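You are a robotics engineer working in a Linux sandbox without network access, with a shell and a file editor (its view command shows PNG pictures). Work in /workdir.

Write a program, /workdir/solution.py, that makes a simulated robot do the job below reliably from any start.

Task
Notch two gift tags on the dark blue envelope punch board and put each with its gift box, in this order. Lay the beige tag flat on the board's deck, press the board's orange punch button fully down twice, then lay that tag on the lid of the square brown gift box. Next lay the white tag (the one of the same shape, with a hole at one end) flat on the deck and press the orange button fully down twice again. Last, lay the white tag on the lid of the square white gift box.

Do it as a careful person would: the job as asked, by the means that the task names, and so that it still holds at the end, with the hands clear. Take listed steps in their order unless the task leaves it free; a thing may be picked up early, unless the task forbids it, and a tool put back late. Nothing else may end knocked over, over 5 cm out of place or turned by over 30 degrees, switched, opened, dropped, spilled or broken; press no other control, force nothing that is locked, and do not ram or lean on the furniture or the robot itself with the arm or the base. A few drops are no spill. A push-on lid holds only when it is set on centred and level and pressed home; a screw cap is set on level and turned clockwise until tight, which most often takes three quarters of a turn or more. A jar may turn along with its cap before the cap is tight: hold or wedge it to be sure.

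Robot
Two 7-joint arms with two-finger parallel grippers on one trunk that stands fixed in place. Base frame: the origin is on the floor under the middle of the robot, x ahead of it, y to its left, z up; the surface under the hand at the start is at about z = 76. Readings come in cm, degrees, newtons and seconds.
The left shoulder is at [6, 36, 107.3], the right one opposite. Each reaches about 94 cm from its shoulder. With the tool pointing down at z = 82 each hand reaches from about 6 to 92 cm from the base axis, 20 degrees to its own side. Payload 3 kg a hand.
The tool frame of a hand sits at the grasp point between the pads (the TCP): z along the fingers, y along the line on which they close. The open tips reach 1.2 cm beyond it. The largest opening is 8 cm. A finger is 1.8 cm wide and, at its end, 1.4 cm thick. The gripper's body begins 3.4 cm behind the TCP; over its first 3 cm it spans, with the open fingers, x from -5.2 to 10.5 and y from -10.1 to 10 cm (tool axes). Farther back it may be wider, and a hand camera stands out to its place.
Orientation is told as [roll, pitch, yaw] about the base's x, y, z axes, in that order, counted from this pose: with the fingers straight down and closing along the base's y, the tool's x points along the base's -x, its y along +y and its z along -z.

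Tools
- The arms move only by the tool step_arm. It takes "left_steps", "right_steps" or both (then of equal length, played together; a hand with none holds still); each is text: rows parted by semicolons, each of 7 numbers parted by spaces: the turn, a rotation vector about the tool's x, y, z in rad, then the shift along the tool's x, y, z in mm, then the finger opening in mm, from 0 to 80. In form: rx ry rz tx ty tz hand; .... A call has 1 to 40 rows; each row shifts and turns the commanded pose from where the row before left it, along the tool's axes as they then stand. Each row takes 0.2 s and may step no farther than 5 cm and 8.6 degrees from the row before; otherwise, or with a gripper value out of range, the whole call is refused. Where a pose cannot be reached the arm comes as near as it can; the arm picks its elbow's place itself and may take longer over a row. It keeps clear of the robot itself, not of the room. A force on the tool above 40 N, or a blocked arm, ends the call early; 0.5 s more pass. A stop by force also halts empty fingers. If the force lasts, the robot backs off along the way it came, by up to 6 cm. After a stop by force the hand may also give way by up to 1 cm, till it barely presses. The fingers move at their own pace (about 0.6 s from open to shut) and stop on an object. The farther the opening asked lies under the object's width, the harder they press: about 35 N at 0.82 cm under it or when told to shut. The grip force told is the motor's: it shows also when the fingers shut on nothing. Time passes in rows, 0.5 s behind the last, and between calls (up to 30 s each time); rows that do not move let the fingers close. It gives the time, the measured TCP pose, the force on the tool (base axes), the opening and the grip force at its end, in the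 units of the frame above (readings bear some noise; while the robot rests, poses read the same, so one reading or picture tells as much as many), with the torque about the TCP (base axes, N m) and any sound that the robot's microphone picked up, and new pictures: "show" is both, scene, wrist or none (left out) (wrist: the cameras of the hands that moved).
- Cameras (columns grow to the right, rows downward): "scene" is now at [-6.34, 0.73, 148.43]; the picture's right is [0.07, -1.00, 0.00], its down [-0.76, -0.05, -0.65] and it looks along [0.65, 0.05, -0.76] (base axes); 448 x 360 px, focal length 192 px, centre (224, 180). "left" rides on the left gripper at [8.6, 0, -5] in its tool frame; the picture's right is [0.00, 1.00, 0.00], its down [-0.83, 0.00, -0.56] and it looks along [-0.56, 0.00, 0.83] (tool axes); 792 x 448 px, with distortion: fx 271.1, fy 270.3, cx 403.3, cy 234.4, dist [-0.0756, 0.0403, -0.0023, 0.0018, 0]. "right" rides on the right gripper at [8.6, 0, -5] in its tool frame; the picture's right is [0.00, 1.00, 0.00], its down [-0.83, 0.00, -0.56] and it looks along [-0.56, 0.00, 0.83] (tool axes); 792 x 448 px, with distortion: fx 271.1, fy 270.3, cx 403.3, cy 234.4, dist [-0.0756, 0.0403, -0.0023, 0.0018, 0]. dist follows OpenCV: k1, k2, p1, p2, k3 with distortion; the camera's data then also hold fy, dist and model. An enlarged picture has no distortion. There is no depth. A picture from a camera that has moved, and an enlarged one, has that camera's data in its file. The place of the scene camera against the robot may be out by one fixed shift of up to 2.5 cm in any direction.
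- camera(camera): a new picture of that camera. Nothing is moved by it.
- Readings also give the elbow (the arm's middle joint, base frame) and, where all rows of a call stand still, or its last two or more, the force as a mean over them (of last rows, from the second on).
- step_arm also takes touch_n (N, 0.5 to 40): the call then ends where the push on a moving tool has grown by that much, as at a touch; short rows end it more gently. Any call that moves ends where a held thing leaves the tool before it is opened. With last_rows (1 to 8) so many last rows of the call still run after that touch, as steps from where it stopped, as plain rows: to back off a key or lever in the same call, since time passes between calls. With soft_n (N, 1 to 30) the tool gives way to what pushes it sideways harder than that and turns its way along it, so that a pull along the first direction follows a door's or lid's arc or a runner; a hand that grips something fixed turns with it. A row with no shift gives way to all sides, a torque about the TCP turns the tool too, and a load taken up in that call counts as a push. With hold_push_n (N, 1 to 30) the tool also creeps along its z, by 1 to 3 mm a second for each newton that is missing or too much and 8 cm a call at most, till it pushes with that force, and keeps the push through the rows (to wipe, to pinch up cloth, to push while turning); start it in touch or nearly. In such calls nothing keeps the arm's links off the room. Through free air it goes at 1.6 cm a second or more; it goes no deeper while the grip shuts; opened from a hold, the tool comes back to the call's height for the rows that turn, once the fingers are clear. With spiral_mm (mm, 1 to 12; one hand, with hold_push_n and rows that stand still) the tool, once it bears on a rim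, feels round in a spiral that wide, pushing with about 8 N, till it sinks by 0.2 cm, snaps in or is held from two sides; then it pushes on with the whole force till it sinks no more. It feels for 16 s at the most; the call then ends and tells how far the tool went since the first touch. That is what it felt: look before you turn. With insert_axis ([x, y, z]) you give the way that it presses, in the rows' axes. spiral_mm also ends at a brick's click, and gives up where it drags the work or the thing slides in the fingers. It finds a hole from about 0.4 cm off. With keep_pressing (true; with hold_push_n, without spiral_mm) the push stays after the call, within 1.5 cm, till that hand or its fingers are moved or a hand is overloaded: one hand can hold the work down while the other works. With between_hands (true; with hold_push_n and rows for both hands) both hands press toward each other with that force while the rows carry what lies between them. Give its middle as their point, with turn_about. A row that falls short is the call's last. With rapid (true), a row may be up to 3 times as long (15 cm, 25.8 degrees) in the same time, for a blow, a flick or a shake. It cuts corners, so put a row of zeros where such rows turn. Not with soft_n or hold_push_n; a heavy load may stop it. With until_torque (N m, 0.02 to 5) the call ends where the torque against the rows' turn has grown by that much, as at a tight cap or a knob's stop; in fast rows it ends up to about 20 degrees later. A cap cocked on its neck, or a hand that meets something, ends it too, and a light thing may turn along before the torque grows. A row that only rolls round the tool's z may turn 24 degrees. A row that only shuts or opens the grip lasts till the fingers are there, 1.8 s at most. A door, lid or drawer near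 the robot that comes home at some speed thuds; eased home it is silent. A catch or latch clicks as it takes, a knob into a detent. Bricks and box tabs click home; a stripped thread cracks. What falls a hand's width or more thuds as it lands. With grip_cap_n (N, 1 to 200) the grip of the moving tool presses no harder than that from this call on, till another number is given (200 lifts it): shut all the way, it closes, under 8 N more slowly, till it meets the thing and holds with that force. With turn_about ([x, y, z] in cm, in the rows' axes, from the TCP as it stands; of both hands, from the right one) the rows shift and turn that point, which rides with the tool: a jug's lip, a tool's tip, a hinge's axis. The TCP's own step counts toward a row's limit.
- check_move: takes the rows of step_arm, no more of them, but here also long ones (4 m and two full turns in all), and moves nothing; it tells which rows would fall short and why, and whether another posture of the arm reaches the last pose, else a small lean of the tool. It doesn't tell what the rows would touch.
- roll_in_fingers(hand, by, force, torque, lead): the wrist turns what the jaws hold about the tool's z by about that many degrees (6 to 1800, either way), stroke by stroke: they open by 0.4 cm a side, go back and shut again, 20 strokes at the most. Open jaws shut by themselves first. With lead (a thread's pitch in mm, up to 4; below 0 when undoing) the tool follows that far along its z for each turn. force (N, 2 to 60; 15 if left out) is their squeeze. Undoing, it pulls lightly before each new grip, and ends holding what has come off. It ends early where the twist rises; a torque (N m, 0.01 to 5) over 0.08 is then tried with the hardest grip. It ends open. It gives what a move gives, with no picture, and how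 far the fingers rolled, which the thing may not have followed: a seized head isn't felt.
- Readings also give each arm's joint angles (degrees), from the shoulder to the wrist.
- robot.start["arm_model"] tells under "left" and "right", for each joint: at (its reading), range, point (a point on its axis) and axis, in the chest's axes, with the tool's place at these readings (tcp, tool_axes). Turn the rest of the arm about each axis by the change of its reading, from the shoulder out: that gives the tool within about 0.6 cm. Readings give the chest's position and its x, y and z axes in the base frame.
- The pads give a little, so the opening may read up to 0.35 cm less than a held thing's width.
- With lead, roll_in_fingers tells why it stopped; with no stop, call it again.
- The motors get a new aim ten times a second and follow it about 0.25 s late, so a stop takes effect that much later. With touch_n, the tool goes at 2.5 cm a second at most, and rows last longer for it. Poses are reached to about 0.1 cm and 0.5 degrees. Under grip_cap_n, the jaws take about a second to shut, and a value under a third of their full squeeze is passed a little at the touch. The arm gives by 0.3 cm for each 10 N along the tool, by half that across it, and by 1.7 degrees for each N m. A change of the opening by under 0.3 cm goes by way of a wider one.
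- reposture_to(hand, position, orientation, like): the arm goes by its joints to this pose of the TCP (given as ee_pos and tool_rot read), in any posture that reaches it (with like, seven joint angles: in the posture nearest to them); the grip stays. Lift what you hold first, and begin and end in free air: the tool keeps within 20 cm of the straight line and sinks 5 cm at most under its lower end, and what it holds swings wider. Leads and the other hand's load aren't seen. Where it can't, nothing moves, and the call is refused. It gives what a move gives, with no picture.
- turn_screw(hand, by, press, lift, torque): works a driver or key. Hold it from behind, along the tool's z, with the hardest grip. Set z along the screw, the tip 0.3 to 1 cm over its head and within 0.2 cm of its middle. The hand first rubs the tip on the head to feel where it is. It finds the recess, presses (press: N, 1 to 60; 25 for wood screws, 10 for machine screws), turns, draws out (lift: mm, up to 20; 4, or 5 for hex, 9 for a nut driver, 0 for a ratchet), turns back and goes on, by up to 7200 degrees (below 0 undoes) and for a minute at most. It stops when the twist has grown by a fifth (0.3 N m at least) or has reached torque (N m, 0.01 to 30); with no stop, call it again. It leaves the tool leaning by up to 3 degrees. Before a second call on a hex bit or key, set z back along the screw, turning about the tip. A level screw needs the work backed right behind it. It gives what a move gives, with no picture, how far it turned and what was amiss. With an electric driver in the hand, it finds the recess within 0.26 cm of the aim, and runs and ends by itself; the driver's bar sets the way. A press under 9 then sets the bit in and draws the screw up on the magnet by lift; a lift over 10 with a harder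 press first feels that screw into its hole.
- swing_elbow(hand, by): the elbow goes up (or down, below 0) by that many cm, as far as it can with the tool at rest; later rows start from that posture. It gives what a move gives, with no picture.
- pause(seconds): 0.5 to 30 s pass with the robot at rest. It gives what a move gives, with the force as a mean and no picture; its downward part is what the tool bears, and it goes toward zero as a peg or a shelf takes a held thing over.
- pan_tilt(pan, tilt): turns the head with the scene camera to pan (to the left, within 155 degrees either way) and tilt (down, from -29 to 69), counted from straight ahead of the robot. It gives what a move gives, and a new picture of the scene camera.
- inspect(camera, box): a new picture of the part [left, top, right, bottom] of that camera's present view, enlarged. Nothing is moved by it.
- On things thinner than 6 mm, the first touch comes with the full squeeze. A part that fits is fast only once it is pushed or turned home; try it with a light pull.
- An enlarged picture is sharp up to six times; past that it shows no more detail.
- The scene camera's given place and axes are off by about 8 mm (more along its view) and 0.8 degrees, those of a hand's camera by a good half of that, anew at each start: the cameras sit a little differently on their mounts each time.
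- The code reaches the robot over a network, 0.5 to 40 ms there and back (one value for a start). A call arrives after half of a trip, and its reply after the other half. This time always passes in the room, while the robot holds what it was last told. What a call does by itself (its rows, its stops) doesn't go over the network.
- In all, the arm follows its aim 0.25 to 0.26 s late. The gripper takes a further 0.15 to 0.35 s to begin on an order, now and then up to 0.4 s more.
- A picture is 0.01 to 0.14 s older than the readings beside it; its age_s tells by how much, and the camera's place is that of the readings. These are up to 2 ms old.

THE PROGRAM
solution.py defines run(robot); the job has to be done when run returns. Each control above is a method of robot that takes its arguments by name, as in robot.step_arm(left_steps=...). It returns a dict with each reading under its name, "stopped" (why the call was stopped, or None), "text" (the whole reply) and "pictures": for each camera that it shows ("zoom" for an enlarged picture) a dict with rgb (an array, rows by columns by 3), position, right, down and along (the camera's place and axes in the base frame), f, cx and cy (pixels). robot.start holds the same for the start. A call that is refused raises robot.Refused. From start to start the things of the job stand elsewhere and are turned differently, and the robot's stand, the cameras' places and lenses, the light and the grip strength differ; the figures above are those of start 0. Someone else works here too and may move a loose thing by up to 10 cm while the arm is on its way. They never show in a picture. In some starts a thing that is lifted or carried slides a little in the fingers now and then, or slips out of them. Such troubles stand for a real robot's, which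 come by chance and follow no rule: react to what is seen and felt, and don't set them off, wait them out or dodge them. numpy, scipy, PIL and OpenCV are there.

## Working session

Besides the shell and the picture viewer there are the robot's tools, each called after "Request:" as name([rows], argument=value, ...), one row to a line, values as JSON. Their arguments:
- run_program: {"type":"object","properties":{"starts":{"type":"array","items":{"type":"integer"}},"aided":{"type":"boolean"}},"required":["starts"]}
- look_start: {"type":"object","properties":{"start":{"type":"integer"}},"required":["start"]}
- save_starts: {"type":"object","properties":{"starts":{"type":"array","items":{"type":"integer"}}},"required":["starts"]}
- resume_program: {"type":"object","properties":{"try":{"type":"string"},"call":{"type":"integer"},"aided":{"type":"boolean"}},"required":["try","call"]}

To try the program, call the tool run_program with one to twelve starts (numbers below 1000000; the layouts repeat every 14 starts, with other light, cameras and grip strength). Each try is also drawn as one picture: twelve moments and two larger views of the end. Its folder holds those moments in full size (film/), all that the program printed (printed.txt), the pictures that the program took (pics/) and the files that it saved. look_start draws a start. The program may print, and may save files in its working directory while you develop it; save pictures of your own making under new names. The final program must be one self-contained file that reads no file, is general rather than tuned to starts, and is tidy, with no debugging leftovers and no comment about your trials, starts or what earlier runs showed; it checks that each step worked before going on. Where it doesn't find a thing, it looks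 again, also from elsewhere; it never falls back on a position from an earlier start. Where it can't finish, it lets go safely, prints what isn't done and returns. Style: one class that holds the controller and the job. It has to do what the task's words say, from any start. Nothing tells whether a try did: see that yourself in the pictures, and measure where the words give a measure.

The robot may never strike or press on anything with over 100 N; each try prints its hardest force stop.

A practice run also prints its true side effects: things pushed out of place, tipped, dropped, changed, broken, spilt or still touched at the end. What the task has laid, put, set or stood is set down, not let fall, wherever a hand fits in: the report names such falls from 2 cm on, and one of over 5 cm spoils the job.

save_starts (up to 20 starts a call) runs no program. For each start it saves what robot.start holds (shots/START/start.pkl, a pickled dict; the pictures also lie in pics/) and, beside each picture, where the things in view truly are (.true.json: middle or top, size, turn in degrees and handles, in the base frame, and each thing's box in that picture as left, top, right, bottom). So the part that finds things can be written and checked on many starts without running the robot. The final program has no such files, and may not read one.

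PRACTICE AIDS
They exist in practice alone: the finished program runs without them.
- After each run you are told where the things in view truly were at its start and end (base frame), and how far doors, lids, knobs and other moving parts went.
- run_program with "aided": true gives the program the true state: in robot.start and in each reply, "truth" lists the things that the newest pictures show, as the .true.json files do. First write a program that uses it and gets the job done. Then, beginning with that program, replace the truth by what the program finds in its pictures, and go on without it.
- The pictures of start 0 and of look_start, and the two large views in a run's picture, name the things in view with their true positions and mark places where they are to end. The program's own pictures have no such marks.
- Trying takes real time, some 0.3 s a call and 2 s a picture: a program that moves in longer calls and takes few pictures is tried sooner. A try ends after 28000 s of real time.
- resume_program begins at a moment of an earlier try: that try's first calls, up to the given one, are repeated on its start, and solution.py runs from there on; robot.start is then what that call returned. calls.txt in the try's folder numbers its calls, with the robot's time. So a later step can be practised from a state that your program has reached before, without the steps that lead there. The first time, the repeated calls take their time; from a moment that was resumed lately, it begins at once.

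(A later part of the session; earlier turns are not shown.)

```bash
cd /workdir; cat > tr.py <<'E'
import sys,re
for f in sys.argv[1:]:
    print('==',f);last=None;out=[];skip=False
    for l in open(f):
        l=l.rstrip()
        if l.startswith('lean'):skip=True
        if ' park ' in l:skip=False;continue
        if skip:continue
        m=re.match(r'(\d+) (\w*) (\w)\w+ t (\S+) (\[.*?\]) \[.*, (.*?)\] F .* w (\S+) (\S+) el \S+ (.*)',l)
        if m:
            g=m.groups();out.append(f"{g[0]} {g[1]} {g[2]} {g[4]} {g[5]} w{g[6]} {'' if 'by as much' in g[8] else g[8][:120]}")
        elif out: out[-1]+=' |'+l.strip()
    print('\n'.join(out))
E
python3 tr.py runs/004_start3/trace.txt | sed -n 3,48p
```

```text
11 touch l [76.04, 0.28, 78.91] -89.8 w0.2 stopped in row 13 (left hand): the held thing left the tool; the commanded pose is now the measured one |tag 0 [76.7, 0.2, 77.3] 92.0 0 |12 grip left t 25.9 [76.05, 0.27, 78.86] [0.2, -0.1, -89.8] F [0.2, -0.8, 0.2] w 6.62 0.0 el 111.65 |13  left t 26.8 [76.2, 0.3, 80.94] [0.2, -0.1, -89.8] F [0.4, -0.1, -0.2] w 6.62 0.1 el 112.98 |14  left t 27.9 [76.01, 0.16, 90.71] [0.2, -0.1, -89.8] F [0.2, 0.2, -0.7] w 8.0 0.1 el 117.78 |15 hover left t 28.7 [76.66, 0.13, 91.45] [-0.4, 0.0, -88.0] F [0.5, 0.8, -0.1] w 8.0 0.0 el 116.04 |16 low left t 30.0 [76.99, 0.44, 81.57] [0.1, -0.1, -88.0] F [-0.3, 0.2, 0.0] w 6.61 0.2 el 111.65
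17 touch l [76.64, 0.21, 78.45] -88.0 w6.61  |18 grip left t 35.1 [76.61, 0.16, 78.46] [0.3, 0.3, -88.0] F [0.0, 0.1, -0.3] w 5.28 41.6 el 110.05 |tag 0 [76.6, 0.2, 77.3] 92.0 0
19 lift l [76.7, 0.18, 79.73] -88.0 w0.03 stopped in row 3 (left hand): the held thing left the tool; the commanded pose is now the measured one |tag 0 [77.8, 0.2, 77.3] 94.0 0 |20 grip left t 38.0 [76.69, 0.17, 79.73] [0.4, 0.3, -88.0] F [0.7, -0.2, 0.9] w 7.97 0.1 el 110.65 |21  left t 38.9 [76.67, -0.05, 87.63] [0.3, 0.3, -88.0] F [0.0, 0.5, -0.5] w 7.97 0.1 el 114.79 |22 hover left t 39.7 [77.56, 0.19, 91.35] [0.2, -0.2, -86.1] F [-0.6, 0.1, -0.3] w 7.97 0.2 el 114.24 |23 low left t 41.0 [77.88, 0.11, 81.36] [-0.3, 0.0, -86.1] F [0.4, 0.4, 0.1] w 6.55 0.0 el 107.19
24 touch l [78.0, 0.62, 78.42] -85.7 w6.55  |25 grip left t 46.1 [77.99, 0.6, 78.43] [-0.1, 0.2, -85.7] F [-0.2, 0.1, 0.5] w 5.28 41.9 el 103.48 |tag 0 [78.0, 0.2, 77.3] 94.0 0 |26 lift left t 47.4 [78.09, 0.61, 79.92] [0.0, 0.1, -85.7] F [-0.1, 0.1, 0.2] w 5.28 42.4 el 106.31 |tag 0 [78.1, 0.2, 78.8] 94.0 0 |27  left t 48.3 [77.99, 0.6, 81.72] [0.0, 0.1, -85.7] F [0.2, -0.9, -0.1] w 5.28 41.9 el 108.41 |tag 0 [78.0, 0.2, 80.6] 94.0 0 |28 carry left t 49.1 [76.27, 0.29, 81.58] [0.3, 0.1, -90.2] F [0.8, 0.5, -0.1] w 5.28 42.0 el 112.82 |tag 0 [76.3, -0.1, 80.4] 90.0 0
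29 touch l [76.02, 0.33, 78.47] -90.2 w5.28  |tag 0 [76.0, -0.1, 77.3] 90.0 0 |30 grip left t 54.1 [76.03, 0.34, 78.47] [-0.4, -0.2, -90.2] F [1.0, 0.2, 0.3] w 6.57 0.1 el 111.22 |31  left t 55.0 [75.9, 0.29, 80.56] [-0.3, -0.3, -90.2] F [0.5, 0.5, -0.5] w 6.57 0.1 el 112.73 |32  left t 56.2 [75.93, 0.69, 90.74] [-0.4, -0.3, -89.7] F [0.2, -0.9, -1.4] w 8.0 0.0 el 118.06 |34 board right t 63.4 [74.66, -7.11, 95.4] [-0.2, 0.1, 22.7] F [0.2, 0.6, 0.7] w 8.0 0.0 el 124.97 |57  right t 105.7 [60.06, -14.08, 93.9] [0.0, 0.3, 0.0] F [-0.1, 0.4, -0.1] w 7.92 0.1 el 134.14 |58 hover right t 109.0 [75.76, 0.17, 91.1] [-0.1, -0.2, 90.0] F [-0.8, 0.3, 0.8] w 7.92 0.0 el 114.78 |59 low right t 110.2 [76.02, -0.06, 81.42] [-0.5, 0.1, 90.0] F [-1.1, -0.1, 0.2] w 6.63 0.1 el 110.43
60 touch r [75.87, -0.29, 78.42] 90.0 w6.63  |61 grip right t 115.5 [75.89, -0.32, 78.42] [0.0, 0.0, 90.0] F [0.3, -0.7, -0.3] w 5.27 42.1 el 108.66 |62 lift right t 116.7 [76.02, -0.38, 79.84] [0.0, 0.0, 90.0] F [-0.5, -0.7, -0.6] w 5.27 41.8 el 109.61 |tag 0 [76.0, -0.1, 78.7] 90.0 0 |63  right t 117.6 [76.15, -0.4, 81.8] [0.0, 0.0, 90.0] F [-0.3, -0.3, -0.3] w 5.27 42.1 el 110.59 |tag 0 [76.1, -0.1, 80.7] 90.0 0 |64 carry right t 120.6 [65.74, -13.97, 81.55] [0.0, 0.1, 0.0] F [-0.1, 0.5, -0.4] w 5.27 41.9 el 125.7 |tag 0 [66.0, -14.0, 80.4] 0.0 0 |65 carry right t 121.5 [63.02, -13.97, 81.77] [0.0, 0.1, 0.1] F [0.2, 0.7, 0.6] w 5.27 41.7 el 127.57 |tag 0 [63.3, -14.0, 80.6] 0.0 0 |66 carry right t 122.5 [59.96, -13.82, 81.76] [0.0, 0.0, 0.1] F [-0.4, -0.9, -0.5] w 5.27 41.7 el 129.0 |tag 0 [60.2, -13.8, 80.6] 0.0 0
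67 touch r [60.07, -14.02, 80.91] 0.1 w5.27  |tag 0 [60.3, -14.0, 79.8] 0.0 0 |68 grip right t 125.4 [60.07, -14.02, 80.92] [0.0, 0.0, -0.3] F [0.7, -0.8, -0.1] w 6.57 0.1 el 128.48 |69  right t 126.3 [60.14, -14.03, 82.87] [0.0, 0.1, -0.4] F [0.3, 0.6, -0.5] w 6.57 0.0 el 129.79 |70  right t 127.4 [60.05, -14.11, 93.14] [0.0, 0.0, -0.4] F [1.1, -1.3, 0.1] w 7.93 0.1 el 134.26 |72 hover left t 132.7 [61.09, 23.55, 90.51] [-0.3, -0.3, -4.9] F [-0.7, 0.1, -0.2] w 8.0 0.1 el 135.27 |73 low left t 134.0 [61.22, 23.93, 79.77] [0.3, 0.2, -4.9] F [0.2, -0.2, -0.6] w 6.59 0.1 el 130.81
74 touch l [61.43, 23.47, 77.26] -5.0 w6.59  |75 grip left t 139.3 [61.46, 23.42, 77.24] [0.2, 0.2, -5.5] F [-0.4, 0.7, 2.2] w 5.3 42.3 el 129.11 |tag 1 [61.2, 23.5, 76.1] -5.0 0 |76 lift left t 140.5 [61.4, 23.44, 78.64] [0.3, 0.2, -5.5] F [0.2, 0.6, 0.6] w 5.3 42.0 el 129.92 |tag 1 [61.2, 23.5, 77.5] -6.0 1 |77  left t 141.8 [61.34, 23.33, 81.66] [-0.3, -0.2, -5.4] F [0.8, 0.1, 0.1] w 5.3 41.7 el 131.9 |tag 1 [61.1, 23.4, 80.4] -5.0 0 |78 carry left t 145.2 [76.22, 0.57, 81.87] [0.2, 0.0, -89.6] F [-0.4, 0.3, 0.1] w 5.3 42.1 el 112.91 |tag 1 [76.2, 0.8, 80.7] -90.0 1
79 touch l [76.04, 0.13, 78.46] -90.0 w5.3  |tag 1 [76.0, 0.4, 77.3] -90.0 0 |80 grip left t 150.2 [76.04, 0.13, 78.46] [-0.3, 0.1, -90.0] F [-0.6, 0.3, -0.3] w 6.56 0.0 el 110.59 |81  left t 151.1 [76.09, 0.18, 80.4] [-0.3, 0.1, -90.1] F [0.9, -0.5, -1.1] w 6.56 0.1 el 111.71 |82  left t 152.2 [76.17, 0.29, 90.25] [-0.3, 0.1, -90.0] F [0.7, -0.7, -1.9] w 7.98 0.0 el 116.33 |84 board right t 159.5 [74.08, -7.54, 95.62] [-0.1, 0.3, 22.8] F [-0.3, -0.2, 0.4] w 7.93 0.1 el 123.53 |107  right t 202.7 [59.93, -26.9, 93.5] [-0.2, 0.2, 0.2] F [0.1, -0.8, 0.6] w 7.97 0.0 el 135.21 |108 hover right t 205.7 [76.18, 0.51, 91.73] [0.0, -0.2, 89.9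] F [0.6, -0.3, -0.2] w 7.97 0.1 el 115.03 |109 low right t 206.8 [75.87, 0.33, 81.3] [-0.3, -0.1, 89.9] F [0.4, 0.4, -0.3] w 6.59 0.2 el 110.66
110 touch r [76.13, 0.27, 78.44] 89.9 w6.58  |111 grip right t 212.2 [76.13, 0.27, 78.44] [0.1, 0.2, 89.9] F [-0.3, -0.3, 0.1] w 5.26 41.7 el 108.18 |tag 1 [76.1, 0.4, 77.3] -90.0 0 |112 lift right t 213.3 [76.16, 0.4, 79.86] [0.1, 0.2, 89.9] F [0.4, -0.4, 0.0] w 5.26 42.0 el 109.02 |tag 1 [76.2, 0.5, 78.7] -90.0 0 |113  right t 214.3 [76.15, 0.37, 81.73] [0.1, 0.2, 89.9] F [-0.4, -0.4, 0.4] w 5.26 41.8 el 110.27 |tag 1 [76.1, 0.5, 80.6] -90.0 0
114 carry r [69.87, -16.36, 81.58] 35.8 w0.18 stopped in row 11 (right hand): the held thing left the tool; the commanded pose is now the measured one |tag 1 [69.4, -13.9, 76.8] -141.0 9 |115 grip right t 218.3 [69.95, -16.37, 81.56] [0.0, -0.3, 35.5] F [0.3, 0.9, -1.1] w 6.64 0.0 el 120.13 |116  right t 219.2 [69.9, -16.32, 83.56] [0.0, -0.3, 35.4] F [-0.4, -0.1, -0.9] w 6.64 0.0 el 121.46 |117  right t 220.5 [69.96, -16.41, 93.41] [0.0, -0.3, 35.5] F [-0.1, 0.7, 0.3] w 7.97 0.1 el 125.57 |118 hover right t 221.3 [69.41, -13.9, 90.94] [0.1, -0.2, 38.9] F [-0.5, -0.8, -0.1] w 7.97 0.1 el 124.39 |119 low right t 222.4 [69.27, -14.1, 80.7] [0.2, -0.1, 39.0] F [-0.3, 0.1, -0.4] w 6.61 0.1 el 119.85
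120 touch r [69.48, -13.72, 77.61] 39.0 w6.61  |121 grip right t 227.5 [69.48, -13.73, 77.61] [-0.2, 0.2, 39.0] F [-0.2, -0.3, 0.0] w 5.29 42.8 el 117.55 |tag 1 [69.3, -13.8, 76.8] -141.0 9 |122 lift right t 228.6 [69.59, -13.72, 79.16] [-0.2, 0.2, 39.0] F [-0.6, 0.5, 0.2] w 5.29 42.4 el 118.38 |tag 1 [69.4, -13.8, 78.3] -141.0 9 |123  right t 229.8 [69.53, -13.67, 81.71] [-0.2, 0.2, 39.0] F [0.7, 0.1, 0.3] w 5.29 42.4 el 119.57 |tag 1 [69.4, -13.8, 80.9] -141.0 9 |124 carry right t 231.7 [66.01, -26.95, 81.41] [0.4, -0.2, 0.5] F [-0.7, -0.1, 0.3] w 5.29 41.9 el 121.56 |tag 1 [65.8, -26.9, 80.6] -180.0 9 |125 carry right t 232.7 [63.09, -27.06, 81.84] [-0.1, 0.0, 0.0] F [-0.3, -0.2, -0.1] w 5.29 42.3 el 123.66 |tag 1 [62.9, -27.1, 81.0] -180.0 9 |126 carry right t 233.7 [59.87, -26.88, 81.63] [0.1, 0.2, -0.5] F [-0.2, -0.3, 0.0] w 5.29 41.9 el 124.61 |tag 1 [59.7, -26.9, 80.8] 180.0 9
127 touch r [60.0, -26.89, 81.21] 0.0 w5.29  |tag 1 [59.8, -26.9, 80.4] -180.0 9 |128 grip right t 236.1 [60.0, -26.89, 81.21] [0.1, 0.3, 0.0] F [-0.2, -0.9, -0.3] w 6.67 0.0 el 124.75 |tag 1 [59.8, -26.9, 79.8] 180.0 0 |129  right t 237.0 [59.94, -26.99, 83.15] [0.1, 0.3, 0.0] F [-0.6, 0.0, -1.1] w 6.67 0.1 el 125.82 |130  right t 238.2 [59.65, -26.93, 92.94] [0.1, 0.2, 0.0] F [-0.2, 0.3, -0.4] w 7.98 0.0 el 130.04 |131  right t 239.7 [45.62, -18.07, 100.45] [-0.2, -0.2, -0.1] F [0.9, -0.6, 1.3] w 7.98 0.1 el 131.26
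```

```bash
cd /workdir; for s in 4 7 13; do python3 tr.py runs/004_start$s/trace.txt | awk '/w0.0/ && !p {print prev2; print prev; print; p=1; n=3; next} n>0 {print; n--} /w5\./{p=0} {prev2=prev; prev=$0}'; echo; done; for s in 6 11; do python3 tr.py runs/004_start$s/trace.txt | grep "hover\|low"; done
```

```text
92 lift r [69.07, 0.28, 79.9] 90.1 w5.29  ['stops so far: 1, the hardest at 40 N'] |tag 1 [69.1, 0.3, 78.8] -90.0 0
93  r [69.11, 0.4, 81.73] 90.1 w5.29  ['stops so far: 1, the hardest at 40 N'] |tag 1 [69.1, 0.4, 80.6] -90.0 1
94 carry r [63.03, -12.64, 81.6] 47.5 w0.0 stopped in row 9 (right hand): the held thing left the tool; the commanded pose is now the measured one ['stops so far:  |tag 1 [66.7, -4.9, 77.3] -108.0 0
95 grip r [63.1, -12.56, 81.56] 47.5 w6.61  ['stops so far: 1, the hardest at 40 N']
96  r [63.16, -12.51, 83.61] 47.5 w6.61  ['stops so far: 1, the hardest at 40 N']
97  r [63.15, -12.57, 93.59] 47.5 w8.02  ['stops so far: 1, the hardest at 40 N']

== runs/004_start7/trace.txt
6 touch l [47.02, -3.15, 77.26] -126.0 w6.59  |7 grip left t 14.4 [47.03, -3.1, 77.26] [0.2, -0.2, -125.6] F [0.1, 0.6, 0.9] w 5.28 28.2 el 129.09 |8 lift left t 15.5 [47.08, -3.07, 78.73] [0.2, -0.2, -125.6] F [0.4, -0.1, -0.3] w 5.28 28.3 el 130.02 |tag 0 [47.0, -3.1, 77.6] 54.0 0 |9  left t 16.7 [46.98, -3.08, 81.73] [-0.3, 0.2, -125.6] F [0.6, -0.7, -0.9] w 5.28 28.1 el 131.62 |tag 0 [46.9, -3.1, 80.6] 54.0 1
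10 carry l [50.81, -2.74, 81.73] -119.6 w0.01 stopped in row 4 (left hand): the held thing left the tool; the commanded pose is now the measured one |tag 0 [50.4, -3.1, 76.1] 59.0 0 |11 grip left t 19.3 [50.77, -2.68, 81.66] [-0.2, 0.1, -119.8] F [0.4, -0.2, 0.6] w 6.64 0.0 el 130.4 |12  left t 20.2 [50.72, -2.7, 83.66] [-0.2, 0.1, -119.8] F [0.3, 0.0, 0.2] w 6.64 0.0 el 131.42 |13  left t 21.3 [50.68, -2.67, 93.82] [-0.2, 0.1, -119.8] F [-0.1, -0.5, -0.3] w 8.01 0.0 el 135.22 |14 hover left t 22.3 [50.32, -3.14, 89.93] [-0.1, 0.1, -121.2] F [0.6, -0.2, -0.4] w 8.01 0.0 el 133.81 |15 low left t 23.5 [50.6, -3.07, 79.94] [-0.1, 0.0, -121.1] F [0.4, 0.2, -0.3] w 6.62 0.1 el 129.4
16 touch l [50.32, -3.12, 77.22] -120.7 w6.62  |17 grip left t 28.6 [50.31, -3.11, 77.22] [0.0, 0.0, -120.7] F [-0.2, 0.0, -0.2] w 5.3 28.0 el 128.2 |tag 0 [50.3, -3.1, 76.1] 59.0 0 |18 lift left t 29.7 [50.38, -3.1, 78.67] [0.0, 0.0, -120.7] F [0.2, 0.6, -0.2] w 5.3 28.1 el 128.7 |tag 0 [50.4, -3.0, 77.5] 59.0 0 |19  left t 31.1 [50.45, -3.14, 81.67] [0.0, 0.0, -120.7] F [-0.2, 0.5, 0.2] w 5.3 28.4 el 130.64 |tag 0 [50.5, -3.1, 80.5] 59.0 0 |20 carry left t 33.6 [68.86, 0.28, 81.74] [0.5, -0.1, -90.0] F [0.4, 0.7, 0.2] w 5.3 28.0 el 122.0 |tag 0 [68.9, 0.3, 80.6] 90.0 0
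21 touch l [69.09, 0.22, 78.43] -90.1 w5.3  |tag 0 [69.1, 0.3, 77.3] 90.0 0 |22 grip left t 38.6 [69.11, 0.25, 78.45] [-0.3, 0.1, -90.1] F [-0.1, -0.6, -0.2] w 6.59 0.1 el 119.35 |tag 0 [69.2, 0.4, 77.3] 90.0 0 |23  left t 39.5 [69.08, 0.36, 80.45] [-0.3, 0.1, -90.1] F [-0.5, -1.1, -0.1] w 6.59 0.2 el 120.78 |24  left t 40.6 [68.93, 0.35, 90.26] [-0.3, 0.1, -90.1] F [-0.2, 0.0, 0.0] w 8.02 0.0 el 125.49 |26 board right t 47.6 [64.82, -7.81, 95.44] [0.0, 0.2, 25.7] F [0.8, -0.3, -0.1] w 8.0 0.0 el 132.2 |48  right t 83.7 [49.83, -13.97, 93.77] [0.0, 0.2, -0.2] F [-0.5, -0.7, 0.7] w 8.01 0.1 el 138.6 |49 hover right t 86.8 [69.25, 0.44, 91.32] [-0.2, 0.3, 90.2] F [0.1, -0.9, -0.3] w 8.01 0.0 el 124.77 |50 low right t 88.0 [69.12, 0.18, 81.45] [-0.3, 0.0, 90.2] F [-1.0, 0.8, -0.1] w 6.61 0.1 el 120.63
51 touch r [69.09, 0.46, 78.43] 89.9 w6.61  |52 grip right t 93.0 [69.09, 0.46, 78.43] [0.0, 0.0, 89.9] F [-0.2, 0.2, 0.4] w 5.29 28.4 el 118.75 |53 lift right t 94.2 [69.14, 0.34, 79.95] [0.0, -0.1, 89.8] F [-0.1, -0.1, -0.6] w 5.29 27.7 el 119.44 |tag 0 [69.1, 0.2, 78.8] 90.0 0 |54  right t 95.1 [69.13, 0.49, 81.62] [0.1, 0.0, 89.9] F [-0.4, 0.2, 0.3] w 5.29 28.1 el 120.39 |tag 0 [69.1, 0.4, 80.5] 90.0 0 |55 carry right t 98.1 [55.96, -14.06, 81.83] [0.3, 0.3, 0.0] F [0.7, -0.1, -0.2] w 5.29 27.8 el 132.8 |tag 0 [55.9, -14.1, 80.7] 0.0 0 |tag 0 [55.8, -14.1, 80.7] 0.0 0 |56 carry right t 99.0 [52.99, -13.95, 81.6] [-0.3, -0.3, 0.0] F [-0.9, -0.2, 0.2] w 5.29 27.7 el 133.31 |tag 0 [52.9, -14.0, 80.4] 0.0 0 |57 carry right t 100.0 [50.05, -14.04, 81.74] [-0.1, 0.1, -0.1] F [-0.1, 0.6, -0.2] w 5.29 27.7 el 134.71 |tag 0 [49.9, -14.1, 80.6] 0.0 0

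11 touch l [73.25, 5.35, 78.44] -90.3 w5.27  |tag 0 [73.2, 5.3, 77.3] -90.0 0 |12 grip left t 25.4 [73.25, 5.35, 78.44] [-0.2, 0.0, -90.3] F [0.3, 0.4, -0.3] w 6.56 0.2 el 118.04 |tag 0 [73.3, 5.3, 77.3] -90.0 0 |13  left t 26.3 [73.26, 5.25, 80.48] [-0.2, 0.0, -90.3] F [-0.3, -0.2, -1.4] w 6.56 0.0 el 119.17 |14  left t 27.4 [73.21, 5.2, 90.45] [-0.2, 0.0, -90.3] F [0.7, -0.3, -1.6] w 8.0 0.0 el 124.05 |16 board left t 30.4 [69.67, 8.96, 95.64] [-0.1, -0.2, -22.7] F [-0.1, -0.3, -1.1] w 8.0 0.1 el 130.29 |39  right t 72.8 [54.95, -8.92, 93.58] [-0.2, 0.2, 0.0] F [-0.2, -0.5, -0.3] w 7.99 0.1 el 136.57 |40 hover right t 76.0 [73.35, 5.21, 91.7] [0.0, -0.1, 90.3] F [0.2, 0.1, 1.5] w 7.99 0.1 el 116.84 |41 low right t 77.2 [73.33, 5.37, 81.18] [-0.2, -0.2, 89.7] F [0.9, 0.0, 0.6] w 6.61 0.0 el 111.78
42 touch r [73.34, 5.24, 78.44] 89.7 w6.61  |43 grip right t 82.0 [73.34, 5.24, 78.43] [-0.1, -0.2, 89.7] F [0.2, 0.0, 0.3] w 5.28 26.0 el 109.9 |44 lift right t 83.1 [73.3, 5.27, 79.87] [0.0, -0.2, 89.7] F [-0.2, 0.7, 0.5] w 5.36 0.1 el 110.95 |tag 0 [73.3, 5.3, 78.7] -90.0 0
45  r [73.3, 5.34, 81.5] 89.7 w0.0 stopped in row 2 (right hand): the held thing left the tool; the commanded pose is now the measured one |tag 0 [73.1, 5.3, 77.3] -90.0 0 |46 carry right t 87.2 [61.08, -9.08, 81.73] [0.2, -0.3, 0.0] F [0.0, 0.2, -1.0] w 0.0 20.6 el 129.13 |47 grip right t 88.5 [61.07, -9.09, 81.72] [0.2, -0.2, 0.0] F [0.1, 0.3, 1.7] w 6.65 0.0 el 129.13 |48  right t 89.4 [61.06, -9.1, 83.68] [0.2, -0.2, 0.0] F [0.3, -0.3, 0.7] w 6.65 0.0 el 130.71 |49  right t 90.5 [61.04, -9.1, 93.71] [0.1, -0.1, 0.0] F [0.7, 0.6, -0.4] w 7.99 0.0 el 134.08 |50 hover right t 93.7 [73.19, 5.37, 91.3] [0.2, 0.2, 90.2] F [-0.2, 0.8, 0.5] w 7.99 0.1 el 116.38 |51 low right t 94.9 [73.13, 5.32, 81.28] [-0.1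, -0.1, 89.7] F [-0.1, -0.1, 0.9] w 6.62 0.1 el 112.21
52 touch r [73.03, 5.34, 78.43] 90.2 w6.63  |53 grip right t 99.8 [73.08, 5.34, 78.43] [0.0, -0.1, 90.2] F [0.7, -0.4, 0.6] w 5.3 25.9 el 110.61 |54 lift right t 100.9 [73.12, 5.3, 79.91] [0.1, -0.1, 90.2] F [0.0, -0.8, -0.1] w 5.3 26.1 el 111.53 |tag 0 [73.1, 5.3, 78.8] -90.0 0 |55  right t 101.8 [72.98, 5.32, 81.61] [0.0, 0.4, 90.2] F [0.1, 0.0, -0.7] w 5.3 26.0 el 112.44 |tag 0 [73.0, 5.3, 80.5] -90.0 0 |56 carry right t 104.9 [61.01, -9.0, 81.54] [0.3, 0.1, 0.2] F [0.5, -0.6, -0.4] w 5.3 26.1 el 129.42 |tag 0 [61.0, -9.0, 80.4] -180.0 0 |57 carry right t 105.9 [57.93, -9.0, 81.84] [-0.1, -0.2, -0.3] F [0.2, -0.8, 1.2] w 5.3 26.2 el 131.01 |tag 0 [57.9, -9.0, 80.7] 180.0 0 |58 carry right t 106.8 [55.06, -8.94, 81.75] [-0.1, -0.1, -0.2] F [0.9, 0.4, -0.3] w 5.3 26.1 el 132.13 |tag 0 [55.1, -8.9, 80.6] 180.0 0
59 touch r [55.08, -8.98, 80.91] 0.3 w5.3  |tag 0 [55.1, -9.0, 79.8] -180.0 0 |60 grip right t 110.0 [55.07, -8.98, 80.92] [0.0, 0.0, 0.3] F [0.2, -0.7, 0.1] w 6.61 0.0 el 131.68 |61  right t 110.9 [55.05, -8.98, 82.94] [0.0, -0.1, 0.3] F [1.1, 0.1, 1.2] w 6.61 0.0 el 132.62 |62  right t 112.0 [54.95, -8.97, 92.85] [0.0, -0.1, 0.2] F [0.9, -0.4, -0.3] w 7.98 0.1 el 136.48 |64 hover left t 117.2 [43.96, 18.08, 90.05] [-0.1, 0.3, -90.4] F [-0.3, 0.8, 1.3] w 8.0 0.0 el 139.52 |65 low left t 118.5 [44.12, 18.13, 80.02] [0.0, -0.2, -89.9] F [0.1, 0.2, 1.0] w 6.58 0.1 el 135.57
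66 touch l [44.04, 18.37, 77.25] -89.9 w6.58  |67 grip left t 123.5 [43.96, 18.39, 77.22] [0.0, -0.2, -89.9] F [0.4, 0.3, 0.4] w 5.29 25.7 el 134.33 |68 lift left t 124.6 [43.94, 18.4, 78.7] [0.0, -0.2, -89.9] F [0.0, 0.2, -0.5] w 5.29 25.9 el 134.95 |tag 1 [43.9, 18.2, 77.6] -90.0 0
59 touch r [55.08, -8.98, 80.91] 0.3 w5.3  |tag 0 [55.1, -9.0, 79.8] -180.0 0 |60 grip right t 110.0 [55.07, -8.98, 80.92] [0.0, 0.0, 0.3] F [0.2, -0.7, 0.1] w 6.61 0.0 el 131.68 |61  right t 110.9 [55.05, -8.98, 82.94] [0.0, -0.1, 0.3] F [1.1, 0.1, 1.2] w 6.61 0.0 el 132.62 |62  right t 112.0 [54.95, -8.97, 92.85] [0.0, -0.1, 0.2] F [0.9, -0.4, -0.3] w 7.98 0.1 el 136.48 |64 hover left t 117.2 [43.96, 18.08, 90.05] [-0.1, 0.3, -90.4] F [-0.3, 0.8, 1.3] w 8.0 0.0 el 139.52 |65 low left t 118.5 [44.12, 18.13, 80.02] [0.0, -0.2, -89.9] F [0.1, 0.2, 1.0] w 6.58 0.1 el 135.57
66 touch l [44.04, 18.37, 77.25] -89.9 w6.58  |67 grip left t 123.5 [43.96, 18.39, 77.22] [0.0, -0.2, -89.9] F [0.4, 0.3, 0.4] w 5.29 25.7 el 134.33 |68 lift left t 124.6 [43.94, 18.4, 78.7] [0.0, -0.2, -89.9] F [0.0, 0.2, -0.5] w 5.29 25.9 el 134.95 |tag 1 [43.9, 18.2, 77.6] -90.0 0
69  l [43.95, 18.39, 79.77] -89.9 w0.04 stopped in row 3 (left hand): the held thing left the tool; the commanded pose is now the measured one |tag 1 [42.9, 18.2, 76.1] -90.0 0 |70 grip left t 127.3 [43.95, 18.4, 79.73] [0.0, -0.2, -89.9] F [-0.6, 0.4, 0.3] w 6.59 0.1 el 135.29 |71  left t 128.2 [43.91, 18.4, 81.7] [0.0, -0.2, -89.9] F [0.9, 0.9, 0.1] w 6.59 0.0 el 136.84 |72  left t 129.3 [43.83, 18.48, 91.63] [0.1, -0.3, -89.9] F [0.8, -1.2, 0.0] w 7.94 0.1 el 139.58 |73 hover left t 130.1 [42.94, 18.12, 90.24] [0.0, -0.2, -89.9] F [-0.4, 0.0, -0.4] w 7.94 0.0 el 139.51 |74 low left t 131.2 [42.92, 18.24, 80.05] [0.0, 0.4, -90.0] F [-0.8, -0.4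, 0.4] w 6.55 0.0 el 135.89
75 touch l [42.97, 18.31, 77.24] -89.9 w6.55  |76 grip left t 135.9 [42.97, 18.3, 77.24] [0.0, -0.1, -89.9] F [-0.1, -0.7, 0.0] w 5.28 26.7 el 134.35 |tag 1 [43.0, 18.2, 76.1] -90.0 0 |77 lift left t 137.0 [42.95, 18.3, 78.71] [0.0, -0.1, -90.0] F [-0.1, -0.3, -0.4] w 5.28 26.0 el 135.18 |tag 1 [43.0, 18.3, 77.6] -90.0 0 |78  left t 138.1 [42.92, 18.35, 81.71] [0.0, -0.1, -89.9] F [0.2, 0.6, 0.6] w 5.28 26.0 el 137.09 |tag 1 [42.9, 18.3, 80.6] -90.0 0 |79 carry left t 142.2 [73.36, 5.13, 81.68] [-0.1, 0.3, -90.3] F [0.7, 0.5, 0.9] w 5.28 26.1 el 119.53 |tag 1 [73.4, 5.1, 80.5] -90.0 0
80 touch l [73.37, 5.22, 78.43] -90.2 w5.28  |tag 1 [73.4, 5.2, 77.3] -90.0 0 |81 grip left t 147.2 [73.36, 5.23, 78.43] [0.0, -0.3, -89.7] F [-0.1, -0.6, 0.2] w 6.58 0.0 el 117.4 |82  left t 148.1 [73.33, 5.26, 80.46] [0.0, -0.3, -89.7] F [0.2, -0.6, 0.2] w 6.58 0.0 el 118.79 |83  left t 149.2 [73.28, 5.2, 90.4] [0.0, -0.3, -89.7] F [0.6, -0.2, -0.2] w 7.98 0.1 el 123.35 |85 board left t 152.4 [69.67, 8.82, 95.73] [0.2, -0.1, -23.0] F [0.1, 0.3, 0.2] w 7.98 0.1 el 129.72 |108  right t 194.1 [54.99, -21.87, 93.67] [0.0, 0.3, 0.0] F [0.6, -0.3, 0.7] w 7.98 0.1 el 138.32 |109 hover right t 198.1 [73.42, 5.12, 91.49] [-0.3, 0.2, 90.0] F [0.2, 0.4, -0.2] w 7.98 0.0 el 117.21 |110 low right t 200.0 [73.38, 5.22, 81.21] [-0.1, -0.2, 89.9] F [-0.7, 0.0, -0.2] w 6.59 0.0 el 112.01
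111 touch r [73.42, 5.16, 78.44] 89.9 w6.6  |112 grip right t 205.6 [73.43, 5.27, 78.42] [0.0, -0.1, 89.9] F [0.9, -0.2, 2.6] w 5.29 26.3 el 109.85 |113 lift right t 206.7 [73.45, 5.23, 79.86] [0.2, -0.2, 89.9] F [0.1, 0.1, -0.3] w 5.29 25.8 el 110.71 |tag 1 [73.4, 5.2, 78.7] -90.0 0 |114  right t 207.7 [73.39, 5.19, 81.62] [0.2, -0.2, 89.9] F [-0.7, 0.4, -0.2] w 5.29 25.8 el 112.13 |tag 1 [73.4, 5.1, 80.5] -90.0 0 |115 carry right t 212.0 [61.23, -22.05, 81.91] [-0.2, -0.2, 0.3] F [-0.2, -0.3, -0.2] w 5.29 25.6 el 131.68 |tag 1 [61.2, -22.1, 80.7] -180.0 0 |116 carry right t 212.9 [57.94, -21.93, 81.74] [-0.1, 0.1, -0.2] F [-0.2, -0.8, -1.4] w 5.29 26.2 el 132.89 |tag 1 [57.9, -21.9, 80.6] 180.0 0 |117 carry right t 214.0 [55.02, -22.04, 81.77] [-0.1, -0.3, 0.2] F [-1.0, -0.2, -0.8] w 5.29 25.9 el 133.98 |tag 1 [55.0, -22.0, 80.6] -180.0 0

14 touch l [74.11, 0.2, 78.43] -90.1 w5.27  |tag 0 [74.1, 0.2, 77.3] 90.0 0 |15 grip left t 29.2 [74.12, 0.31, 78.43] [-0.1, 0.0, -90.1] F [0.5, -0.2, 0.7] w 6.58 0.1 el 114.1 |16  left t 30.1 [74.07, 0.17, 80.38] [-0.1, 0.0, -90.1] F [-0.1, -0.6, -0.7] w 6.58 0.1 el 115.2 |17  left t 31.2 [74.02, 0.36, 90.29] [-0.1, 0.0, -90.1] F [-0.1, -0.5, -0.2] w 7.96 0.1 el 119.96 |19 board right t 37.7 [69.69, -7.56, 95.79] [0.0, 0.2, 24.2] F [1.4, 0.1, 0.1] w 7.99 0.1 el 129.57 |41  right t 78.8 [55.19, -13.68, 93.89] [-0.1, 0.0, -0.1] F [-0.9, -0.3, 0.0] w 8.01 0.1 el 136.46 |42 hover right t 81.9 [73.96, -0.01, 91.13] [-0.1, 0.0, 90.1] F [-0.4, -0.5, -1.1] w 8.01 0.0 el 117.49 |43 low right t 83.1 [74.03, 0.14, 81.37] [-0.1, 0.0, 90.0] F [-0.3, 0.4, 0.3] w 6.56 0.1 el 112.58
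51 touch r [54.98, -13.88, 80.91] -0.2 w5.28  |tag 0 [55.1, -13.9, 79.8] 0.0 0 |52 grip right t 97.6 [54.97, -13.88, 80.92] [-0.1, 0.0, -0.2] F [0.1, -0.8, -0.4] w 6.55 0.0 el 130.76 |53  right t 98.5 [55.0, -13.93, 82.88] [-0.1, -0.1, -0.2] F [0.4, -0.4, -0.1] w 6.55 0.0 el 131.82 |54  right t 99.7 [54.95, -13.89, 92.85] [0.1, 0.1, -0.2] F [-0.1, -0.5, -0.6] w 7.95 0.1 el 136.48 |56 hover left t 104.9 [52.06, 19.53, 89.99] [0.1, 0.1, -60.9] F [0.4, 0.0, 0.0] w 7.96 0.1 el 137.79 |57 low left t 106.0 [52.25, 19.29, 80.31] [0.1, 0.2, -60.8] F [0.0, 0.8, 1.1] w 6.58 0.0 el 133.71
63 touch l [74.05, 0.45, 78.45] -89.8 w5.29  |tag 1 [74.0, 0.3, 77.3] 90.0 0 |64 grip left t 122.5 [73.96, 0.45, 78.45] [-0.3, 0.1, -89.8] F [-0.1, -0.4, 0.6] w 6.58 0.0 el 114.11 |tag 1 [73.9, 0.3, 77.3] 90.0 0 |65  left t 123.5 [73.98, 0.55, 80.37] [-0.3, 0.1, -89.8] F [-0.5, 0.3, -0.1] w 6.58 0.1 el 115.72 |66  left t 124.6 [73.85, 0.52, 90.48] [-0.3, 0.1, -89.8] F [-0.1, 0.2, -0.1] w 7.95 0.1 el 120.26 |68 board right t 131.6 [69.69, -7.56, 95.82] [-0.2, -0.1, 24.0] F [0.0, 0.3, 0.3] w 7.95 0.1 el 127.6 |91  right t 174.2 [54.99, -27.14, 93.73] [0.1, 0.1, 0.0] F [0.7, -0.9, -0.7] w 7.96 0.0 el 138.08 |92 hover right t 177.4 [73.86, 0.26, 91.2] [0.1, 0.3, 90.0] F [0.3, 0.8, 0.8] w 7.96 0.1 el 118.29 |93 low right t 178.7 [74.09, 0.39, 81.24] [-0.3, -0.1, 90.0] F [-0.9, -0.9, 0.0] w 6.57 0.1 el 113.27
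14 touch l [76.03, 0.35, 78.46] -90.0 w5.27  |tag 0 [76.0, 0.4, 77.3] -90.0 0 |15 grip left t 27.1 [75.98, 0.35, 78.44] [-0.3, -0.1, -90.0] F [0.3, 0.1, 0.6] w 6.57 0.1 el 111.05 |tag 0 [76.0, 0.5, 77.3] -90.0 0 |16  left t 28.1 [75.95, 0.39, 80.41] [-0.3, -0.1, -90.0] F [-0.4, -0.2, 0.5] w 6.57 0.1 el 112.3 |17  left t 29.4 [75.95, 0.36, 90.5] [-0.2, -0.2, -90.0] F [-0.4, 0.3, 0.3] w 7.98 0.1 el 117.19 |19 board right t 36.8 [74.57, -7.16, 95.87] [0.2, 0.2, 22.7] F [-0.4, -0.8, 1.2] w 7.99 0.0 el 125.08 |42  right t 81.0 [60.05, -14.04, 93.74] [0.0, 0.0, 0.1] F [-0.5, 0.1, 0.5] w 7.99 0.0 el 133.31 |43 hover right t 84.1 [75.83, 0.36, 91.31] [0.3, -0.2, 89.9] F [-0.6, 0.7, -0.3] w 7.99 0.0 el 114.44 |44 low right t 85.3 [75.88, 0.31, 81.4] [-0.4, 0.1, 89.9] F [-1.2, -0.5, 0.0] w 6.59 0.2 el 109.67
52 touch r [60.03, -14.05, 80.91] 0.1 w5.3  |tag 0 [60.0, -14.1, 79.8] -180.0 0 |53 grip right t 101.4 [59.95, -14.04, 80.93] [0.0, 0.0, 0.1] F [0.3, -0.3, -0.3] w 6.55 0.1 el 127.37 |tag 0 [59.9, -14.0, 79.8] -180.0 0 |54  right t 102.3 [59.94, -14.05, 82.92] [0.0, 0.0, 0.0] F [-0.7, -0.2, -0.9] w 6.55 0.1 el 128.65 |55  right t 103.5 [60.0, -14.08, 92.86] [0.0, 0.0, 0.0] F [0.9, 0.3, -0.1] w 7.97 0.1 el 133.19 |57 hover left t 108.8 [46.18, 9.62, 90.12] [-0.2, 0.1, -68.1] F [0.0, -0.9, -0.1] w 7.98 0.2 el 137.98 |58 low left t 110.0 [46.1, 9.65, 80.1] [0.2, 0.1, -67.9] F [-0.1, -0.3, 0.9] w 6.59 0.1 el 133.75
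93 hover r [76.25, 0.43, 91.34] 89.9 w8.0  ['stops so far: 1, the hardest at 40 N']
94 low r [76.15, 0.36, 81.35] 89.9 w6.58  ['stops so far: 1, the hardest at 40 N']
```

```bash
cd /workdir; for s in 6 11; do grep -v " now" runs/004_start$s/trace.txt | sed -n 4,11p | cut -c1-75; done
cat > data.py <<'E'
import pickle,glob,numpy as np,cv2
def load(pat='runs/00[34]_start*'):
    D={}
    for d in sorted(glob.glob(pat)):
        try:D[int(d.split('start')[1])]=pickle.load(open(d+'/log.pkl','rb'))
        except Exception as e:pass
    return D
def sheet(ims,cols,out,labels=None):
    h=max(i.shape[0] for i in ims);w=max(i.shape[1] for i in ims)
    rows=-(-len(ims)//cols);M=np.zeros((rows*h,cols*w,3),np.uint8)
    for k,i in enumerate(ims):
        i=np.ascontiguousarray(i)
        if labels:cv2.putText(i,str(labels[k]),(3,12),0,0.45,(255,255,0),1)
        M[k//cols*h:k//cols*h+i.shape[0],k%cols*w:k%cols*w+i.shape[1]]=i
    cv2.imwrite(out,M[:,:,::-1])
E
python3 - <<'E'
from data import *
D=load()
ims=[];L=[]
for s,names in ((3,['survey','lid3','lid6','button6']),(6,['survey','lid3','laid_brow','laid_whit']),(13,['box','lid3','over_deck','end'])):
    for n in names:
        e=[e for e in D[s] if e['name']==n][-1 if s!=6 else 0]
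        ims.append(cv2.resize(e['pic']['rgb'][::-1,::-1],None,fx=0.62,fy=0.62,interpolation=cv2.INTER_AREA));L.append(f'{s} {n}')
sheet(ims,4,'v/m.png',L)
E
```

```text
4 hover left t 8.2 [48.39, -0.28, 89.79] [0.1, 0.0, -82.3] F [-1.0, 0.2, -0
5 low left t 9.4 [48.42, 0.2, 80.18] [0.1, 0.0, -81.7] F [-0.5, -0.1, 0.0] 
      tag 0 [47.2, -4.6, 76.1] 97.0 0
6  left t 10.3 [48.22, 0.1, 88.14] [0.1, -0.1, -81.7] F [0.4, -0.3, -0.6] w
      tag 0 [46.1, -9.6, 76.1] 97.0 0
7 hover left t 12.0 [46.21, -9.35, 90.06] [-0.3, 0.0, -82.8] F [0.9, 0.0, 0
8 low left t 13.3 [46.25, -9.61, 80.17] [0.0, 0.1, -82.9] F [-1.1, -0.3, 0.
10 grip left t 18.3 [46.02, -9.62, 77.25] [0.0, 0.0, -83.4] F [0.3, -0.1, 1
4 hover left t 7.2 [54.63, 1.84, 89.95] [-0.1, 0.4, -73.4] F [-0.1, -0.2, -
5 low left t 8.4 [54.57, 1.81, 80.21] [0.1, -0.3, -72.8] F [-0.7, 0.1, -0.4
      tag 0 [50.8, -2.5, 76.1] -71.0 0
6  left t 9.4 [54.53, 2.04, 88.13] [0.2, -0.4, -72.8] F [-0.6, 0.3, -0.5] w
      tag 0 [48.7, -4.9, 76.1] -71.0 0
7 hover left t 10.5 [48.75, -5.0, 90.16] [0.1, 0.1, -70.8] F [0.4, 0.1, -0.
8 low left t 11.7 [48.58, -5.12, 80.03] [0.0, 0.1, -71.0] F [0.0, 0.5, 0.5]
10 grip left t 16.8 [48.74, -4.91, 77.24] [-0.1, -0.3, -71.0] F [0.5, 0.4, 
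```

View /workdir/v/m.png

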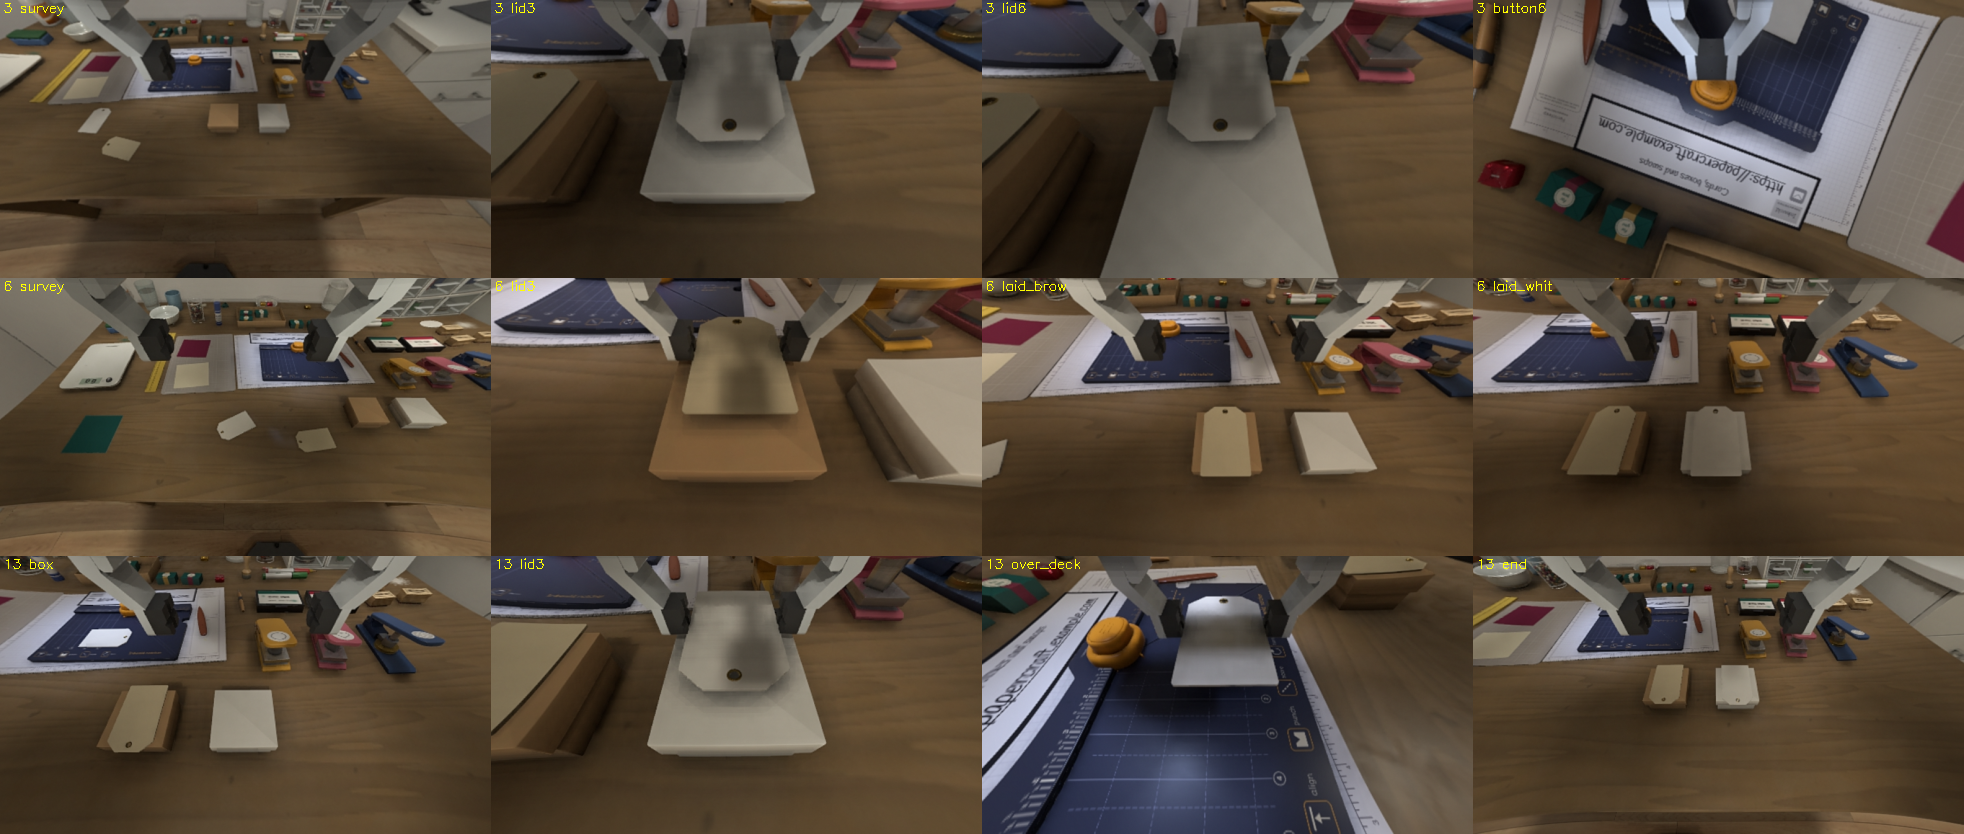

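```bash
cd /workdir; cat >> data.py <<'E'
def project(p,pts):
    d=(pts-p['position'])@np.array([p['right'],p['down'],p['along']]).T
    x,y=d[...,0]/d[...,2],d[...,1]/d[...,2];r=x*x+y*y
    k1,k2,p1,p2,k3=p['dist'];g=1+r*(k1+r*(k2+r*k3))
    return np.stack([p['cx']+p['f']*(x*g+2*p1*x*y+p2*(r+2*x*x)),p['cy']+p['fy']*(y*g+p1*(r+2*y*y)+2*p2*x*y)],-1)
def warp(p,c,yaw,hx,hy,res):
    a,b=np.meshgrid(np.arange(-hx,hx+res/2,res),np.arange(hy,-hy-res/2,-res))
    t=np.radians(yaw);P=np.array(c)+a[...,None]*[np.cos(t),np.sin(t),0]+b[...,None]*[-np.sin(t),np.cos(t),0]
    uv=project(p,P).astype(np.float32)
    return cv2.remap(p['rgb'],uv[...,0],uv[...,1],cv2.INTER_CUBIC)
E
python3 - <<'E'
from data import *
D=load()
e=[e for e in D[9] if e['name']=='taglow'][0];t=e['tags'][0]
a=warp(e['pic'],np.add(t['centre'],[0,0,.1]),t['yaw'],6,4,0.02)
e=[e for e in D[9] if e['name']=='laid_deck'][0]
e=[e for e in D[9] if e['name']=='board'][0]
b=warp(e['pic'],[76.6,-1.8,77.2],-90,16,12,0.04)
for im,st in ((a,50),(b,25)):
    for x in range(0,im.shape[1],st):im[::6,x]=(255,0,0)
    for y in range(0,im.shape[0],st):im[y,::6]=(255,0,0)
f=[]
for s in (9,3,8,5):
    e=[e for e in D[s] if e['name']=='taghover'][0]
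    f.append(cv2.resize(e['pic']['rgb'][290:410,230:590],None,fx=2.2,fy=2.2,interpolation=cv2.INTER_CUBIC))
F=np.vstack([np.hstack(f[:2]),np.hstack(f[2:])])
M=np.zeros((601+F.shape[0],F.shape[1],3),np.uint8);M[:401,:601]=a;M[:601,620:1421]=b;M[601:]=F
cv2.imwrite('v/m.png',M[:,:,::-1])
E
```

```text
(no output)
```

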